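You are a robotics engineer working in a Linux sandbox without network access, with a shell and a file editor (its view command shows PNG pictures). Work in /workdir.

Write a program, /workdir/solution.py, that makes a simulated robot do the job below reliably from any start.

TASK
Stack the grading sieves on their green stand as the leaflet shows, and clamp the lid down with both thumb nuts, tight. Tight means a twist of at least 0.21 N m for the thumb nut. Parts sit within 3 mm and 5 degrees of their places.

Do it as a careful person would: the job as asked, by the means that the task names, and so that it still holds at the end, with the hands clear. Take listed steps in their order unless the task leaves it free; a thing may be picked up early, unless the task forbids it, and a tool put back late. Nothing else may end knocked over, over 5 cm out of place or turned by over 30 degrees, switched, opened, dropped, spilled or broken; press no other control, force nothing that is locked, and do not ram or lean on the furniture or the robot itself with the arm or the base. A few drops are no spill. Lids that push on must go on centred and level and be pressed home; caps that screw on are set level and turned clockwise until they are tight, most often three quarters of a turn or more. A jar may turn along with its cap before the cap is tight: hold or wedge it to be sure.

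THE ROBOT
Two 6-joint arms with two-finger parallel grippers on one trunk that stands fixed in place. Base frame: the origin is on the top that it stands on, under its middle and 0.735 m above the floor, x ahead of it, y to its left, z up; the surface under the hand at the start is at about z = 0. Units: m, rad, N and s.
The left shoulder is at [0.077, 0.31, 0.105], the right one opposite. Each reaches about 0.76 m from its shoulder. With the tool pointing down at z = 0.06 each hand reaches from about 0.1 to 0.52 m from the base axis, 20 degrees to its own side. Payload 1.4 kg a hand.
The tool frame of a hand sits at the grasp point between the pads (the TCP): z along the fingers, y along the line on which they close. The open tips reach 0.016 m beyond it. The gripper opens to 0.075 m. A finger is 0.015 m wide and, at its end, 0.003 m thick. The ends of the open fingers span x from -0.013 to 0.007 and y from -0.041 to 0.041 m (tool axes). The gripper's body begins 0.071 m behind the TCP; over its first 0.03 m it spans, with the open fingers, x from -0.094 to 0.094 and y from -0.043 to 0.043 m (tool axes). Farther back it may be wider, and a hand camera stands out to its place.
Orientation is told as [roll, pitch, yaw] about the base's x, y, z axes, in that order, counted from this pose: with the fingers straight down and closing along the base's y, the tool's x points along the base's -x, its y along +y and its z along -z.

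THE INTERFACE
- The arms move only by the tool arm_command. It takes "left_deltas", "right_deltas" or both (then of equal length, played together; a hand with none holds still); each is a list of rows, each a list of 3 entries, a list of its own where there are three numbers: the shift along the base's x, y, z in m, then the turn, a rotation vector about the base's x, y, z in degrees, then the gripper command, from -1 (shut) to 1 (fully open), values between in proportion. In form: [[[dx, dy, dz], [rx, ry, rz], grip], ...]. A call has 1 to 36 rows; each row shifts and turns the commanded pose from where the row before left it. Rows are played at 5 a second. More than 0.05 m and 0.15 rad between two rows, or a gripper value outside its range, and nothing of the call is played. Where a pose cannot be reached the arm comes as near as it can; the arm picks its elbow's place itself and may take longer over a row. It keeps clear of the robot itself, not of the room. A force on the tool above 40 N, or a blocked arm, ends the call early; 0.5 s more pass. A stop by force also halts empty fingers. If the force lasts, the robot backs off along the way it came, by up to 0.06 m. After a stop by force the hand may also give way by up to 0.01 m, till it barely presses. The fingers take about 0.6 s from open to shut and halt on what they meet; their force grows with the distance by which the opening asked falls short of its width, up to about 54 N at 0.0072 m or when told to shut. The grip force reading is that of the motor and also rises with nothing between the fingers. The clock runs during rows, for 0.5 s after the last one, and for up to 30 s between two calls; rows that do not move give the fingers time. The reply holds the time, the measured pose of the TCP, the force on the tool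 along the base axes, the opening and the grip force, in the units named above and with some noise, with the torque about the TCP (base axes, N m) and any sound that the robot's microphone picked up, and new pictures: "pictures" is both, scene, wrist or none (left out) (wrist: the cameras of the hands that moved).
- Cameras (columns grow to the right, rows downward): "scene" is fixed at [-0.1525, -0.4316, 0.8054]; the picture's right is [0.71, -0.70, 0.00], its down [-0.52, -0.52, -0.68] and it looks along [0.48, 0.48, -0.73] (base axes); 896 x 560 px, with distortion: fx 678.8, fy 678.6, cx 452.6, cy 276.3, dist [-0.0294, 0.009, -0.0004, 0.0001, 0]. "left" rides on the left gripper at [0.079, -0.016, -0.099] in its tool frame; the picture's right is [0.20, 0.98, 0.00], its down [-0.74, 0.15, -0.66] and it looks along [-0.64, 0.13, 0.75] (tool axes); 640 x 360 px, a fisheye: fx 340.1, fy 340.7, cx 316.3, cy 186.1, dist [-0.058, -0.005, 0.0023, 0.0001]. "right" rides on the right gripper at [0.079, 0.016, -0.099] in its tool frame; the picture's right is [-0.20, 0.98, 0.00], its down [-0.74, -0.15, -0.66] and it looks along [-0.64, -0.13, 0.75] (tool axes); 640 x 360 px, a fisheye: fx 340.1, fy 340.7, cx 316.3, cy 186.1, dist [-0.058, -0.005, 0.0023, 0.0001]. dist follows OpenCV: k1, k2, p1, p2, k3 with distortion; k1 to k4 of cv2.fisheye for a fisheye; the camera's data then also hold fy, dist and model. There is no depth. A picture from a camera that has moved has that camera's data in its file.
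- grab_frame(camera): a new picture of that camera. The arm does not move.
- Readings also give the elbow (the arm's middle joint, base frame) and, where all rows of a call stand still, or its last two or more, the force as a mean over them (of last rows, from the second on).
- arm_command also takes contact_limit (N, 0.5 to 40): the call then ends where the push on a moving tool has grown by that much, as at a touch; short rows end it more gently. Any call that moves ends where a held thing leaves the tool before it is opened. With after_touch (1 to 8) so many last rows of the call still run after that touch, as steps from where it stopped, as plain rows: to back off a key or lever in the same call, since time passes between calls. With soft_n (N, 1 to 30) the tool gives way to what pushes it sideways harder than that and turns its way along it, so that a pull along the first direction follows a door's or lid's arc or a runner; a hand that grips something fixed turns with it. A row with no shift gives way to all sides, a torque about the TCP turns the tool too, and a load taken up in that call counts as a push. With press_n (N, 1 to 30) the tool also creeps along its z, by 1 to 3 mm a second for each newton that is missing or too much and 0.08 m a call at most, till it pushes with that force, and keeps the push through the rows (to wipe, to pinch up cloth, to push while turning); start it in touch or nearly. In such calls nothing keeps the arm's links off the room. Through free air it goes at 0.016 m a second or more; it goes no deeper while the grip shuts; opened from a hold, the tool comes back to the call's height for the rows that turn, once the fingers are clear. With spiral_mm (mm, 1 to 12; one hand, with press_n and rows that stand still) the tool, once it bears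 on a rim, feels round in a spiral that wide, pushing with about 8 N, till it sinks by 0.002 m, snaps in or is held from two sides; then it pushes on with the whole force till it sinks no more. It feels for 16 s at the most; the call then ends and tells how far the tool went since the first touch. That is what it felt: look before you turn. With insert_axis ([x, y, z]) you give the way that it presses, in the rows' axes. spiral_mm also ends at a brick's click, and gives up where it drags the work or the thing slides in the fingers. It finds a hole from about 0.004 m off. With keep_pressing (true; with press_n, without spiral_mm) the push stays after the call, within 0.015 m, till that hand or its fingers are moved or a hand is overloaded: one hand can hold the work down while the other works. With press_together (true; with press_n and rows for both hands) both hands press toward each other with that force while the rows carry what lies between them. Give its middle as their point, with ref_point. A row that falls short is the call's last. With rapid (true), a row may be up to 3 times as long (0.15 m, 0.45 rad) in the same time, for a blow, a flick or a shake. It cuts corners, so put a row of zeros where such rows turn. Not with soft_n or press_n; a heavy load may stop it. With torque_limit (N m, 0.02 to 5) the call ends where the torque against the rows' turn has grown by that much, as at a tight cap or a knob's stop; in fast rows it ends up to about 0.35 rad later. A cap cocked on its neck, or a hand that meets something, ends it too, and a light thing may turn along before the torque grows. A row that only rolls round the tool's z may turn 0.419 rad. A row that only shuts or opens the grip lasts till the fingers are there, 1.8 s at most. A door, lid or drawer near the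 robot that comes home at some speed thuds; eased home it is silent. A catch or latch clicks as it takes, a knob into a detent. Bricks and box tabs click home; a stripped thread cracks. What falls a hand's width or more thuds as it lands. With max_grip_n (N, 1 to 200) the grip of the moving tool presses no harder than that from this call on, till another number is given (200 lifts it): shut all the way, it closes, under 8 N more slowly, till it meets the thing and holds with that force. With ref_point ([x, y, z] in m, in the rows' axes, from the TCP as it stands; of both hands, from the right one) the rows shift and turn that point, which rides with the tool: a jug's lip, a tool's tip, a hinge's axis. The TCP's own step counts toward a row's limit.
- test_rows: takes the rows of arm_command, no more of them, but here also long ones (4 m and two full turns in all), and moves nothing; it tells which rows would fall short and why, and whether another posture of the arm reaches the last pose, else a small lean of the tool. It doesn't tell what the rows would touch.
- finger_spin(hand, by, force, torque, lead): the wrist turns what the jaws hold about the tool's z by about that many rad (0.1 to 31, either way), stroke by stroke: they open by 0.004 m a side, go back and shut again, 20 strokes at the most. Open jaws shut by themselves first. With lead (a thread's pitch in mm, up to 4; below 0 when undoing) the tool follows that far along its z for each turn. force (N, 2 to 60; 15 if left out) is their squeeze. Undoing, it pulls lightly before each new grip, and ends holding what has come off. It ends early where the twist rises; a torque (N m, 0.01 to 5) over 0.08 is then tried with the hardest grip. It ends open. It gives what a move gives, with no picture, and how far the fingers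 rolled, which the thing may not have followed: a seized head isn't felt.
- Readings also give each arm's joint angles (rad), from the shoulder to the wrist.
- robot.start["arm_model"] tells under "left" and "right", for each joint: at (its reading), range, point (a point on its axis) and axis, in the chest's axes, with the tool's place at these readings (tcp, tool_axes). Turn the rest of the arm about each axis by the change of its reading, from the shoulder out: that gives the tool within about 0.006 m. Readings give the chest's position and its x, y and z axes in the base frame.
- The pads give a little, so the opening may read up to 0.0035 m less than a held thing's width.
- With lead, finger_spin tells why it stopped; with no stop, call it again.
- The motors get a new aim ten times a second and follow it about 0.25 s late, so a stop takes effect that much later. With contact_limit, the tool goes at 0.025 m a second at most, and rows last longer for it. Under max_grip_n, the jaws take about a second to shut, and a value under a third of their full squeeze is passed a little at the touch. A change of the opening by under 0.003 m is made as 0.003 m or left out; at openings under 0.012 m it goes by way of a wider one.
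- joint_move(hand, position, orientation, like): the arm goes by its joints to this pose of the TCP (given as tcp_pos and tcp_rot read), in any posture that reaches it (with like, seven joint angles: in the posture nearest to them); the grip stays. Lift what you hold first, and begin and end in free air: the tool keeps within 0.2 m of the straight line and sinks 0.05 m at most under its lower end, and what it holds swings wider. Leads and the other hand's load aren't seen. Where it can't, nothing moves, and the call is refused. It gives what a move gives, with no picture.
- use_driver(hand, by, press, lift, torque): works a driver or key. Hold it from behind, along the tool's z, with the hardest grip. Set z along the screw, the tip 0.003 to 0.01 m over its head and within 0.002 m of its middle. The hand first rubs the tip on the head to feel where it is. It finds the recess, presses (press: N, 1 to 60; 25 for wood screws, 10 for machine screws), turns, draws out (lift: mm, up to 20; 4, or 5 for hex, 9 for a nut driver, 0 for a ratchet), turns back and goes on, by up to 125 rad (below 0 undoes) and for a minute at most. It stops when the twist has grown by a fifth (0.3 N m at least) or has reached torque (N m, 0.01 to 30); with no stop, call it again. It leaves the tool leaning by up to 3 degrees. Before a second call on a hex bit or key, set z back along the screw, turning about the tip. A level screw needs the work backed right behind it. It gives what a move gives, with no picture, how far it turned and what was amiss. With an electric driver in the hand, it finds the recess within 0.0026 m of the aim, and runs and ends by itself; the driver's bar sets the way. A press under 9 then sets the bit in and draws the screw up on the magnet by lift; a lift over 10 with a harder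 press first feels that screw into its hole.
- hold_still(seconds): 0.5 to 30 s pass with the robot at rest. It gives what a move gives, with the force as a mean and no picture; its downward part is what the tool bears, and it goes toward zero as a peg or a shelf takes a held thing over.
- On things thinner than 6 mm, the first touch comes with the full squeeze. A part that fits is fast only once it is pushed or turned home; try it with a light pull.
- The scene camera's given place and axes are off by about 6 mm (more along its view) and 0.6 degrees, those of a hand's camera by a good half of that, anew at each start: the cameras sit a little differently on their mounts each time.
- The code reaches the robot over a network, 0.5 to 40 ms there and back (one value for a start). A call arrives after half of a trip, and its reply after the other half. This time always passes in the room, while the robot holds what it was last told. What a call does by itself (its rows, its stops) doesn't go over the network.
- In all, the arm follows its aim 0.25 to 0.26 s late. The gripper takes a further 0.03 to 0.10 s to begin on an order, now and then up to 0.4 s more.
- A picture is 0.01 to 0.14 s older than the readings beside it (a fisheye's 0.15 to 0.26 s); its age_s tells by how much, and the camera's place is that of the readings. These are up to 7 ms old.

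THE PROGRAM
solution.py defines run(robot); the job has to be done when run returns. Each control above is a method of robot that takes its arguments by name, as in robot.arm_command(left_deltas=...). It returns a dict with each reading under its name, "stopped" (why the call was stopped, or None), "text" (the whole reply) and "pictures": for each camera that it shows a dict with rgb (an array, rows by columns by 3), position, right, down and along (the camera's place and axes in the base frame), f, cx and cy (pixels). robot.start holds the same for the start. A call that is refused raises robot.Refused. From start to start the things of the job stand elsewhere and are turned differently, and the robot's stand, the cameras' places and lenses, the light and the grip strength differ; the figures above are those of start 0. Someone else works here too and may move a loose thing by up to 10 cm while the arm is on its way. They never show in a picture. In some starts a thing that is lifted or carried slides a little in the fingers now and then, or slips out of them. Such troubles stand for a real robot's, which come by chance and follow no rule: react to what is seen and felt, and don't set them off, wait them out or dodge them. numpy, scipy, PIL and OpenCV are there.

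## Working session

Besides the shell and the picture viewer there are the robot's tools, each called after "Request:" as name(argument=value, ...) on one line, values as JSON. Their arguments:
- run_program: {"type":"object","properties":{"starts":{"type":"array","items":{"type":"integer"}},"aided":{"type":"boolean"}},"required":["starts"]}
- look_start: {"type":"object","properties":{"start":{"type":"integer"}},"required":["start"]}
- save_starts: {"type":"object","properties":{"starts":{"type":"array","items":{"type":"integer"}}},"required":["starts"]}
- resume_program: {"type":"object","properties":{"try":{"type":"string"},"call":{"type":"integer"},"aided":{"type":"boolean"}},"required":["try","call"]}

Start 0 reads:
t: 0.0
left_tcp_pos: [0.2736, 0.4595, 0.1103]
left_tcp_rot: [0.005, 0.01, 0.002]
left_contact_force: [0.0, -0.7, -0.7]
left_wrist_torque: [0.01, -0.05, 0.01]
left_opening: 0.075
left_finger_force: 0.1
left_joint angles: [-0.55, 0.126, 0.0, 1.752, 1.271, 1.58, -0.548]
left_elbow: [0.105, 0.3279, 0.3671]
right_tcp_pos: [0.3987, -0.2965, 0.1254]
right_tcp_rot: [0.005, 0.028, 0.002]
right_contact_force: [0.7, -0.4, 0.5]
right_wrist_torque: [0.0, 0.02, 0.0]
right_opening: 0.075
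right_finger_force: 0.1
right_joint angles: [0.007, 0.464, 0.0, 1.255, 1.45, 1.566, 0.005]
right_elbow: [0.198, -0.299, 0.3411]
chest position: [-0.0001, 0.0001, 0.1051]
chest axes: [[1.0, 0.0, 0.0], [0.0, 1.0, 0.0], [0.0, 0.0, 1.0]]
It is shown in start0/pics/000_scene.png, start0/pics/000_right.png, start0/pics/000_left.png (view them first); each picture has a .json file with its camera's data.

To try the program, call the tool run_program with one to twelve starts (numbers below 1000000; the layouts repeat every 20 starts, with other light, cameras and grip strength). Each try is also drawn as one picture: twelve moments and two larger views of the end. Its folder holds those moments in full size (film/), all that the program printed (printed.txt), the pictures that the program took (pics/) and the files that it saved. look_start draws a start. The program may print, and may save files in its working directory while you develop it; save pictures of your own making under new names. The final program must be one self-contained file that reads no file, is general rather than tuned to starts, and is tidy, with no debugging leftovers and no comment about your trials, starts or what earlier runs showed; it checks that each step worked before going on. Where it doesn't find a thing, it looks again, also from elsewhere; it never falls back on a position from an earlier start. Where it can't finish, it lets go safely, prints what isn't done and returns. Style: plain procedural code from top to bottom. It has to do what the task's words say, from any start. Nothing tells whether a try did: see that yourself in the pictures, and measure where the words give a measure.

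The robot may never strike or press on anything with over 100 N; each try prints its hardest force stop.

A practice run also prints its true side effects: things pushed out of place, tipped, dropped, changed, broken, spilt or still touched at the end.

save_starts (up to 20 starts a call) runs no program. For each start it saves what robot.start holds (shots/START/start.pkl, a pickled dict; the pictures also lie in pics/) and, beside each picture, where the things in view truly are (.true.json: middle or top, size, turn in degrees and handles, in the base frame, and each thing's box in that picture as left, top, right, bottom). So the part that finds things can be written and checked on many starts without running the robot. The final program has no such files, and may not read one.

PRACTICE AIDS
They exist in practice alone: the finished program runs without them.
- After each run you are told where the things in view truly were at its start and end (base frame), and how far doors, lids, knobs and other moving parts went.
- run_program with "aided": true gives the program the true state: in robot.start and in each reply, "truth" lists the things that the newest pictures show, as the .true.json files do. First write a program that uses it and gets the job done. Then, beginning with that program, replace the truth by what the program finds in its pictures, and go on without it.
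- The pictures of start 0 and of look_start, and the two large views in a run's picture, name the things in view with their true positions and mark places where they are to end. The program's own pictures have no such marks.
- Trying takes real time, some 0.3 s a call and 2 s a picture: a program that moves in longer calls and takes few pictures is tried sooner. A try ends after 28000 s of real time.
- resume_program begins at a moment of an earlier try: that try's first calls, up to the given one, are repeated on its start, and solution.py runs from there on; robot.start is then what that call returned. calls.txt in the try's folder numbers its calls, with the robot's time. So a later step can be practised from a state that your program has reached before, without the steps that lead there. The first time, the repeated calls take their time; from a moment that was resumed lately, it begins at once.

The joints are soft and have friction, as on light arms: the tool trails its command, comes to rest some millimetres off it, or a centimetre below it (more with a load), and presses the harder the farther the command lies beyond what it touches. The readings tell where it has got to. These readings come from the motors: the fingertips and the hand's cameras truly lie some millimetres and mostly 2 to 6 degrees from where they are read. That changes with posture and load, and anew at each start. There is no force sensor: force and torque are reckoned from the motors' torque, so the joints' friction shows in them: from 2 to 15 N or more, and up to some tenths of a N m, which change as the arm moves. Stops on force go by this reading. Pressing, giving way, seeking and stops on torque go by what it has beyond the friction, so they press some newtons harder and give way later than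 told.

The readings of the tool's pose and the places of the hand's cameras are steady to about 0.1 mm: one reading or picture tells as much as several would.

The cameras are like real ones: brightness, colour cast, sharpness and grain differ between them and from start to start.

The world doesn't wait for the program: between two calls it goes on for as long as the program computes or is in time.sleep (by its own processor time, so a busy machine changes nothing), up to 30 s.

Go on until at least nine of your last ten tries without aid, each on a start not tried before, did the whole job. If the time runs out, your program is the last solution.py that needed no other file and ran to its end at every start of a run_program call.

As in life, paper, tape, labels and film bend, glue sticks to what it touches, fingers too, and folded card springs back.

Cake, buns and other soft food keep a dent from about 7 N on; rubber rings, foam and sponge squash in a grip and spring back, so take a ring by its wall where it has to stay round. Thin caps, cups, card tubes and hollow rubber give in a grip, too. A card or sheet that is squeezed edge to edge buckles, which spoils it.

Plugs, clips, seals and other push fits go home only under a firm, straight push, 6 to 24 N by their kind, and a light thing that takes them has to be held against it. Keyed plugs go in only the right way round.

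```bash
cd /workdir; ls -laR . | head -50; nproc; free -g; python3 -V; python3 -c "import cv2, scipy, numpy; print(cv2.__version__, scipy.__version__, numpy.__version__)"; for f in start0/pics/*.json; do echo $f; cat $f; echo; done
```

```text
.:
total 16
drwxr-xr-x  4 agent agent 4096 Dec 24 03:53 .
drwxr-xr-x 22 root  root  4096 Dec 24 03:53 ..
drwxr-xr-x  2 agent agent 4096 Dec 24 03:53 pics
drwxr-xr-x  3 agent agent 4096 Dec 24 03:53 start0

./pics:
total 8
drwxr-xr-x 2 agent agent 4096 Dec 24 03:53 .
drwxr-xr-x 4 agent agent 4096 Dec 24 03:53 ..

./start0:
total 12
drwxr-xr-x 3 agent agent 4096 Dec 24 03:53 .
drwxr-xr-x 4 agent agent 4096 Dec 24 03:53 ..
drwxr-xr-x 2 agent agent 4096 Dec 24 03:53 pics

./start0/pics:
total 1272
drwxr-xr-x 2 agent agent   4096 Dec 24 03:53 .
drwxr-xr-x 3 agent agent   4096 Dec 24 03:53 ..
-rw-r--r-- 1 agent agent    270 Jan  1  1970 000_left.json
-rw-r--r-- 1 agent agent 323294 Jan  1  1970 000_left.png
-rw-r--r-- 1 agent agent    275 Jan  1  1970 000_right.json
-rw-r--r-- 1 agent agent 345501 Jan  1  1970 000_right.png
-rw-r--r-- 1 agent agent    277 Jan  1  1970 000_scene.json
-rw-r--r-- 1 agent agent 610250 Jan  1  1970 000_scene.png
2
               total        used        free      shared  buff/cache   available
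Mem:               3           0           3           0           0           3
Swap:              0           0           0
Python 3.13.15
4.12.0 1.16.1 2.3.5
start0/pics/000_left.json
{"position": [0.1969, 0.4425, 0.21], "right": [-0.2052, 0.9787, 0.0069], "down": [0.745, 0.1516, 0.6496], "along": [0.6348, 0.1384, -0.7602], "f": 340.1, "cx": 316.3, "cy": 186.1, "fy": 340.7, "dist": [-0.058, -0.005, 0.0023, 0.0001], "model": "fisheye", "age_s": 0.206}
start0/pics/000_right.json
{"position": [0.3227, -0.2812, 0.2264], "right": [0.2007, 0.9797, -0.0001], "down": [0.7566, -0.155, 0.6352], "along": [0.6222, -0.1275, -0.7723], "f": 340.1, "cx": 316.3, "cy": 186.1, "fy": 340.7, "dist": [-0.058, -0.005, 0.0023, 0.0001], "model": "fisheye", "age_s": 0.196}
start0/pics/000_scene.json
{"position": [-0.1525, -0.4316, 0.8054], "right": [0.7106, -0.7036, 0.0], "down": [-0.5164, -0.5216, -0.6791], "along": [0.4778, 0.4826, -0.734], "f": 678.8, "cx": 452.6, "cy": 276.3, "fy": 678.6, "dist": [-0.0294, 0.009, -0.0004, 0.0001, 0], "model": "radial", "age_s": 0.047}
```

View /workdir/start0/pics/000_scene.png

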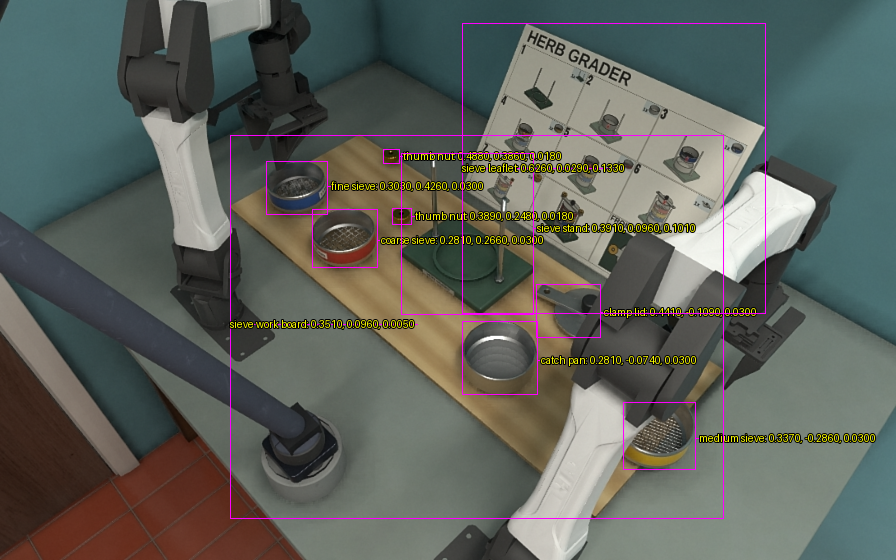

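View /workdir/start0/pics/000_right.png

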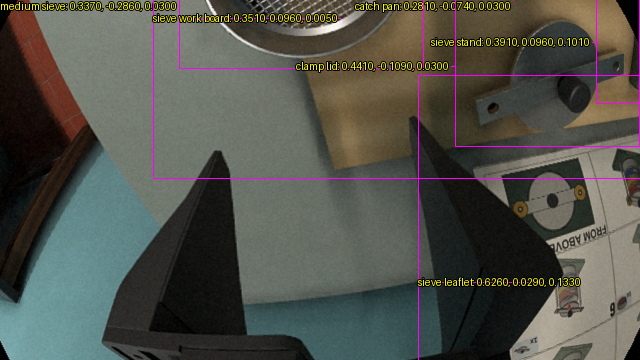

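View /workdir/start0/pics/000_left.png

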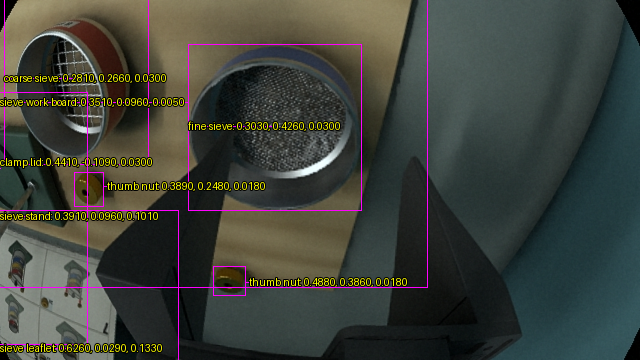

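Request:
save_starts(starts=[0,1,2,3,4,5,6,7,8,9,10,11,12,13,14,15,16,17,18,19])

```text
shots/0: start.pkl, pics/000_scene.true.json, pics/000_right.true.json, pics/000_left.true.json
shots/1: start.pkl, pics/000_scene.true.json, pics/000_right.true.json, pics/000_left.true.json
shots/2: start.pkl, pics/000_scene.true.json, pics/000_right.true.json, pics/000_left.true.json
shots/3: start.pkl, pics/000_scene.true.json, pics/000_right.true.json, pics/000_left.true.json
shots/4: start.pkl, pics/000_scene.true.json, pics/000_right.true.json, pics/000_left.true.json
shots/5: start.pkl, pics/000_scene.true.json, pics/000_right.true.json, pics/000_left.true.json
shots/6: start.pkl, pics/000_scene.true.json, pics/000_right.true.json, pics/000_left.true.json
shots/7: start.pkl, pics/000_scene.true.json, pics/000_right.true.json, pics/000_left.true.json
shots/8: start.pkl, pics/000_scene.true.json, pics/000_right.true.json, pics/000_left.true.json
shots/9: start.pkl, pics/000_scene.true.json, pics/000_right.true.json, pics/000_left.true.json
shots/10: start.pkl, pics/000_scene.true.json, pics/000_right.true.json, pics/000_left.true.json
shots/11: start.pkl, pics/000_scene.true.json, pics/000_right.true.json, pics/000_left.true.json
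shots/12: start.pkl, pics/000_scene.true.json, pics/000_right.true.json, pics/000_left.true.json
shots/13: start.pkl, pics/000_scene.true.json, pics/000_right.true.json, pics/000_left.true.json
shots/14: start.pkl, pics/000_scene.true.json, pics/000_right.true.json, pics/000_left.true.json
shots/15: start.pkl, pics/000_scene.true.json, pics/000_right.true.json, pics/000_left.true.json
shots/16: start.pkl, pics/000_scene.true.json, pics/000_right.true.json, pics/000_left.true.json
shots/17: start.pkl, pics/000_scene.true.json, pics/000_right.true.json, pics/000_left.true.json
shots/18: start.pkl, pics/000_scene.true.json, pics/000_right.true.json, pics/000_left.true.json
shots/19: start.pkl, pics/000_scene.true.json, pics/000_right.true.json, pics/000_left.true.json
```

Request:
look_start(start=1)

```text
t: 0.0
left_tcp_pos: [0.3966, 0.2967, 0.1095]
left_tcp_rot: [-0.004, 0.026, 0.0]
left_contact_force: [0.1, -0.2, 0.4]
left_wrist_torque: [0.01, 0.04, 0.04]
left_opening: 0.0749
left_finger_force: 0.0
left_joint angles: [0.007, 0.45, 0.0, 1.339, 1.379, 1.567, 0.009]
left_elbow: [0.1951, 0.2989, 0.343]
right_tcp_pos: [0.398, -0.2965, 0.118]
right_tcp_rot: [0.005, 0.035, 0.0]
right_contact_force: [-0.5, 0.1, -0.8]
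right_wrist_torque: [0.01, 0.03, -0.02]
right_opening: 0.0749
right_finger_force: 0.1
right_joint angles: [0.007, 0.466, 0.0, 1.283, 1.428, 1.566, 0.007]
right_elbow: [0.1988, -0.299, 0.341]
chest position: [0.0001, 0.0, 0.1052]
chest axes: [[1.0, 0.0, 0.0], [0.0, 1.0, 0.0], [0.0, 0.0, 1.0]]
pictures: runs/002_start1/pics/000_scene.png, runs/002_start1/pics/000_right.png, runs/002_start1/pics/000_left.png
```

```bash
cd /workdir; ls -R shots/0 runs; cat shots/0/pics/000_scene.true.json; echo; cat shots/1/pics/000_scene.true.json; python3 -c "
import pickle
d=pickle.load(open('shots/0/start.pkl','rb'))
for k,v in d.items():
    if k=='pictures':
        for c,p in v.items(): print(c,{a:(b if a!='rgb' else b.shape) for a,b in p.items()})
    else: print(k,repr(v))
"
```

```text
runs:
002_start1

runs/002_start1:
pics

runs/002_start1/pics:
000_left.json
000_left.png
000_right.json
000_right.png
000_scene.json
000_scene.png

shots/0:
pics
start.pkl

shots/0/pics:
000_left.json
000_left.png
000_left.true.json
000_right.json
000_right.png
000_right.true.json
000_scene.json
000_scene.png
000_scene.true.json
{"time_s": 0.0, "things": [{"name": "catch pan", "centre": [0.281, -0.074, 0.03], "size": [0.101, 0.101, 0.042], "yaw": -90.0, "tilt": 0, "foot_top_z": [0.009, 0.051], "box": [462, 321, 537, 394]}, {"name": "fine sieve", "centre": [0.303, 0.426, 0.03], "size": [0.101, 0.101, 0.042], "yaw": 32.0, "tilt": 0, "foot_top_z": [0.009, 0.051], "box": [266, 161, 327, 214]}, {"name": "medium sieve", "centre": [0.337, -0.286, 0.03], "size": [0.101, 0.101, 0.042], "yaw": 20.0, "tilt": 0, "foot_top_z": [0.009, 0.051], "box": [623, 402, 695, 469]}, {"name": "coarse sieve", "centre": [0.281, 0.266, 0.03], "size": [0.101, 0.101, 0.042], "yaw": -90.0, "tilt": 0, "foot_top_z": [0.009, 0.051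], "box": [312, 209, 377, 267]}, {"name": "clamp lid", "centre": [0.441, -0.109, 0.03], "size": [0.166, 0.101, 0.041], "yaw": -78.0, "tilt": 0, "foot_top_z": [0.009, 0.05], "box": [536, 284, 600, 337]}, {"name": "thumb nut", "centre": [0.488, 0.386, 0.018], "size": [0.03, 0.03, 0.018], "yaw": 18.0, "tilt": 0, "foot_top_z": [0.009, 0.027], "box": [383, 149, 399, 163]}, {"name": "thumb nut", "centre": [0.389, 0.248, 0.018], "size": [0.03, 0.03, 0.018], "yaw": -149.0, "tilt": 0, "foot_top_z": [0.009, 0.027], "box": [392, 208, 411, 224]}, {"name": "sieve work board", "centre": [0.351, 0.096, 0.005], "size": [0.8, 0.3, 0.009], "yaw": -90.0, "tilt": 0, "foot_top_z": [0.0, 0.009], "box": [230, 135, 723, 518]}, {"name": "sieve stand", "centre": [0.391, 0.096, 0.101], "size": [0.18, 0.125, 0.184], "yaw": -90.0, "tilt": 0, "foot_top_z": [0.009, 0.194], "box": [401, 153, 533, 314]}, {"name": "sieve leaflet", "centre": [0.626, 0.029, 0.133], "size": [0.42, 0.193, 0.265], "yaw": -89.0, "tilt": 0, "foot_top_z": [0.0, 0.265], "box": [462, 23, 765, 313]}]}
{"time_s": 0.0, "things": [{"name": "catch pan", "centre": [0.231, -0.024, 0.03], "size": [0.101, 0.101, 0.042], "yaw": -90.0, "tilt": 0, "foot_top_z": [0.009, 0.051], "box": [425, 302, 494, 370]}, {"name": "fine sieve", "centre": [0.251, 0.475, 0.03], "size": [0.101, 0.101, 0.042], "yaw": 134.0, "tilt": 0, "foot_top_z": [0.009, 0.051], "box": [248, 176, 266, 223]}, {"name": "medium sieve", "centre": [0.219, -0.218, 0.03], "size": [0.101, 0.101, 0.042], "yaw": 130.0, "tilt": 0, "foot_top_z": [0.009, 0.051], "box": [534, 369, 611, 447]}, {"name": "coarse sieve", "centre": [0.231, 0.316, 0.03], "size": [0.101, 0.101, 0.042], "yaw": -90.0, "tilt": 0, "foot_top_z": [0.009, 0.051], "box": [260, 214, 324, 271]}, {"name": "clamp lid", "centre":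 [0.391, -0.059, 0.03], "size": [0.166, 0.101, 0.041], "yaw": -78.0, "tilt": 0, "foot_top_z": [0.009, 0.05], "box": [482, 261, 585, 309]}, {"name": "thumb nut", "centre": [0.236, 0.17, 0.018], "size": [0.03, 0.03, 0.018], "yaw": -46.0, "tilt": 0, "foot_top_z": [0.009, 0.027], "box": [353, 273, 372, 292]}, {"name": "thumb nut", "centre": [0.459, 0.309, 0.014], "size": [0.03, 0.03, 0.018], "yaw": 84.0, "tilt": 52, "foot_top_z": [-0.006, 0.033], "box": [376, 172, 390, 184]}, {"name": "sieve stand", "centre": [0.341, 0.146, 0.101], "size": [0.18, 0.125, 0.184], "yaw": -90.0, "tilt": 0, "foot_top_z": [0.009, 0.194], "box": [349, 153, 477, 299]}, {"name": "sieve work board", "centre": [0.301, 0.146, 0.005], "size": [0.8, 0.3, 0.009], "yaw": -90.0, "tilt": 0, "foot_top_z": [0.0, 0.009], "box": [170, 139, 634, 469]}, {"name": "sieve leaflet", "centre": [0.571, 0.015, 0.133], "size": [0.42, 0.193, 0.265], "yaw": -90.0, "tilt": 0, "foot_top_z": [0.0, 0.265], "box": [422, 30, 711, 294]}]}stopped None
text 't: 0.0\nleft_tcp_pos: [0.2736, 0.4595, 0.1103]\nleft_tcp_rot: [0.005, 0.01, 0.002]\nleft_contact_force: [0.0, -0.7, -0.7]\nleft_wrist_torque: [0.01, -0.05, 0.01]\nleft_opening: 0.075\nleft_finger_force: 0.1\nleft_joint angles: [-0.55, 0.126, 0.0, 1.752, 1.271, 1.58, -0.548]\nleft_elbow: [0.105, 0.3279, 0.3671]\nright_tcp_pos: [0.3987, -0.2965, 0.1254]\nright_tcp_rot: [0.005, 0.028, 0.002]\nright_contact_force: [0.7, -0.4, 0.5]\nright_wrist_torque: [0.0, 0.02, 0.0]\nright_opening: 0.075\nright_finger_force: 0.1\nright_joint angles: [0.007, 0.464, 0.0, 1.255, 1.45, 1.566, 0.005]\nright_elbow: [0.198, -0.299, 0.3411]\nchest position: [-0.0001, 0.0001, 0.1051]\nchest axes: [[1.0, 0.0, 0.0], [0.0, 1.0, 0.0], [0.0, 0.0, 1.0]]'
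t 0.0
left_tcp_pos [0.2736, 0.4595, 0.1103]
left_tcp_rot [0.005, 0.01, 0.002]
left_contact_force [0.0, -0.7, -0.7]
left_wrist_torque [0.01, -0.05, 0.01]
left_opening 0.075
left_finger_force 0.1
left_joint angles [-0.55, 0.126, 0.0, 1.752, 1.271, 1.58, -0.548]
left_elbow [0.105, 0.3279, 0.3671]
right_tcp_pos [0.3987, -0.2965, 0.1254]
right_tcp_rot [0.005, 0.028, 0.002]
right_contact_force [0.7, -0.4, 0.5]
right_wrist_torque [0.0, 0.02, 0.0]
right_opening 0.075
right_finger_force 0.1
right_joint angles [0.007, 0.464, 0.0, 1.255, 1.45, 1.566, 0.005]
right_elbow [0.198, -0.299, 0.3411]
chest position [-0.0001, 0.0001, 0.1051]
chest axes [[1.0, 0.0, 0.0], [0.0, 1.0, 0.0], [0.0, 0.0, 1.0]]
scene {'position': array([-0.1525, -0.4316,  0.8054]), 'right': array([ 0.7106, -0.7036,  0.    ]), 'down': array([-0.5164, -0.5216, -0.6791]), 'along': array([ 0.4778,  0.4826, -0.734 ]), 'f': 678.8, 'cx': 452.6, 'cy': 276.3, 'fy': 678.6, 'dist': array([-0.0294,  0.009 , -0.0004,  0.0001,  0.    ]), 'model': 'radial', 'age_s': 0.047, 'rgb': (560, 896, 3)}
right {'position': array([ 0.3227, -0.2812,  0.2264]), 'right': array([ 2.007e-01,  9.797e-01, -1.000e-04]), 'down': array([ 0.7566, -0.155 ,  0.6352]), 'along': array([ 0.6222, -0.1275, -0.7723]), 'f': 340.1, 'cx': 316.3, 'cy': 186.1, 'fy': 340.7, 'dist': array([-0.058 , -0.005 ,  0.0023,  0.0001]), 'model': 'fisheye', 'age_s': 0.196, 'rgb': (360, 640, 3)}
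left {'position': array([0.1969, 0.4425, 0.21  ]), 'right': array([-0.2052,  0.9787,  0.0069]), 'down': array([0.745 , 0.1516, 0.6496]), 'along': array([ 0.6348,  0.1384, -0.7602]), 'f': 340.1, 'cx': 316.3, 'cy': 186.1, 'fy': 340.7, 'dist': array([-0.058 , -0.005 ,  0.0023,  0.0001]), 'model': 'fisheye', 'age_s': 0.206, 'rgb': (360, 640, 3)}
arm_model {'left': {'at': [-0.54943, 0.12514, 0.0, 1.75179, 1.2713, 1.58022, -0.54821], 'range': [[-2.58309, 3.01942], [-1.53589, 2.05949], [0.0, 0.0], [0.03491, 3.05433], [-1.53589, 1.53589], [0.03491, 3.10669], [-2.05949, 2.05949]], 'point': [[0.06, 0.3, -0.0409], [0.0771, 0.3104, 0.0], [0.0771, 0.3104, 0.0], [0.1052, 0.3276, 0.262], [0.3198, 0.4591, 0.2453], [0.3531, 0.4795, 0.1711], [0.319, 0.459, 0.136]], 'axis': [[0.0, 0.0, -1.0], [-0.5222, 0.8528, 0.0], [0.0, 0.0, 0.0], [-0.5222, 0.8528, 0.0], [-0.5222, 0.8528, 0.0], [0.8528, 0.5222, -0.0067], [0.0107, -0.0046, 0.9999]], 'slides': [False, False, False, False, False, False, False], 'tcp': [0.2736, 0.4595, 0.0055], 'tool_axes': [[-0.9999, -0.0013, 0.0107], [-0.0012, 1.0, 0.0046], [-0.0107, 0.0046, -0.9999]]}, 'right': {'at': [0.00663, 0.46426, 0.0, 1.25402, 1.45107, 1.56521, 0.00576], 'range': [[-2.58309, 3.01942], [-1.53589, 2.05949], [0.0, 0.0], [0.03491, 3.05433], [-1.53589, 1.53589], [0.03491, 3.10669], [-2.05949, 2.05949]], 'point': [[0.06, -0.3, -0.0409], [0.08, -0.2998, 0.0], [0.08, -0.2998, 0.0], [0.1982, -0.2991, 0.2361], [0.4494, -0.2974, 0.2594], [0.4868, -0.2972, 0.1843], [0.4463, -0.2972, 0.1501]], 'axis': [[0.0, 0.0, 1.0], [-0.0066, 1.0, 0.0], [0.0, 0.0, 0.0], [-0.0066, 1.0, 0.0], [-0.0066, 1.0, 0.0], [-0.9996, -0.0066, 0.0278], [-0.0278, 0.0054, -0.9996]], 'slides': [False, False, False, False, False, False, False], 'tcp': [0.3987, -0.2966, 0.0204], 'tool_axes': [[-0.9996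, -0.0009, 0.0278], [-0.0008, 1.0, 0.0055], [-0.0278, 0.0054, -0.9996]]}}
```

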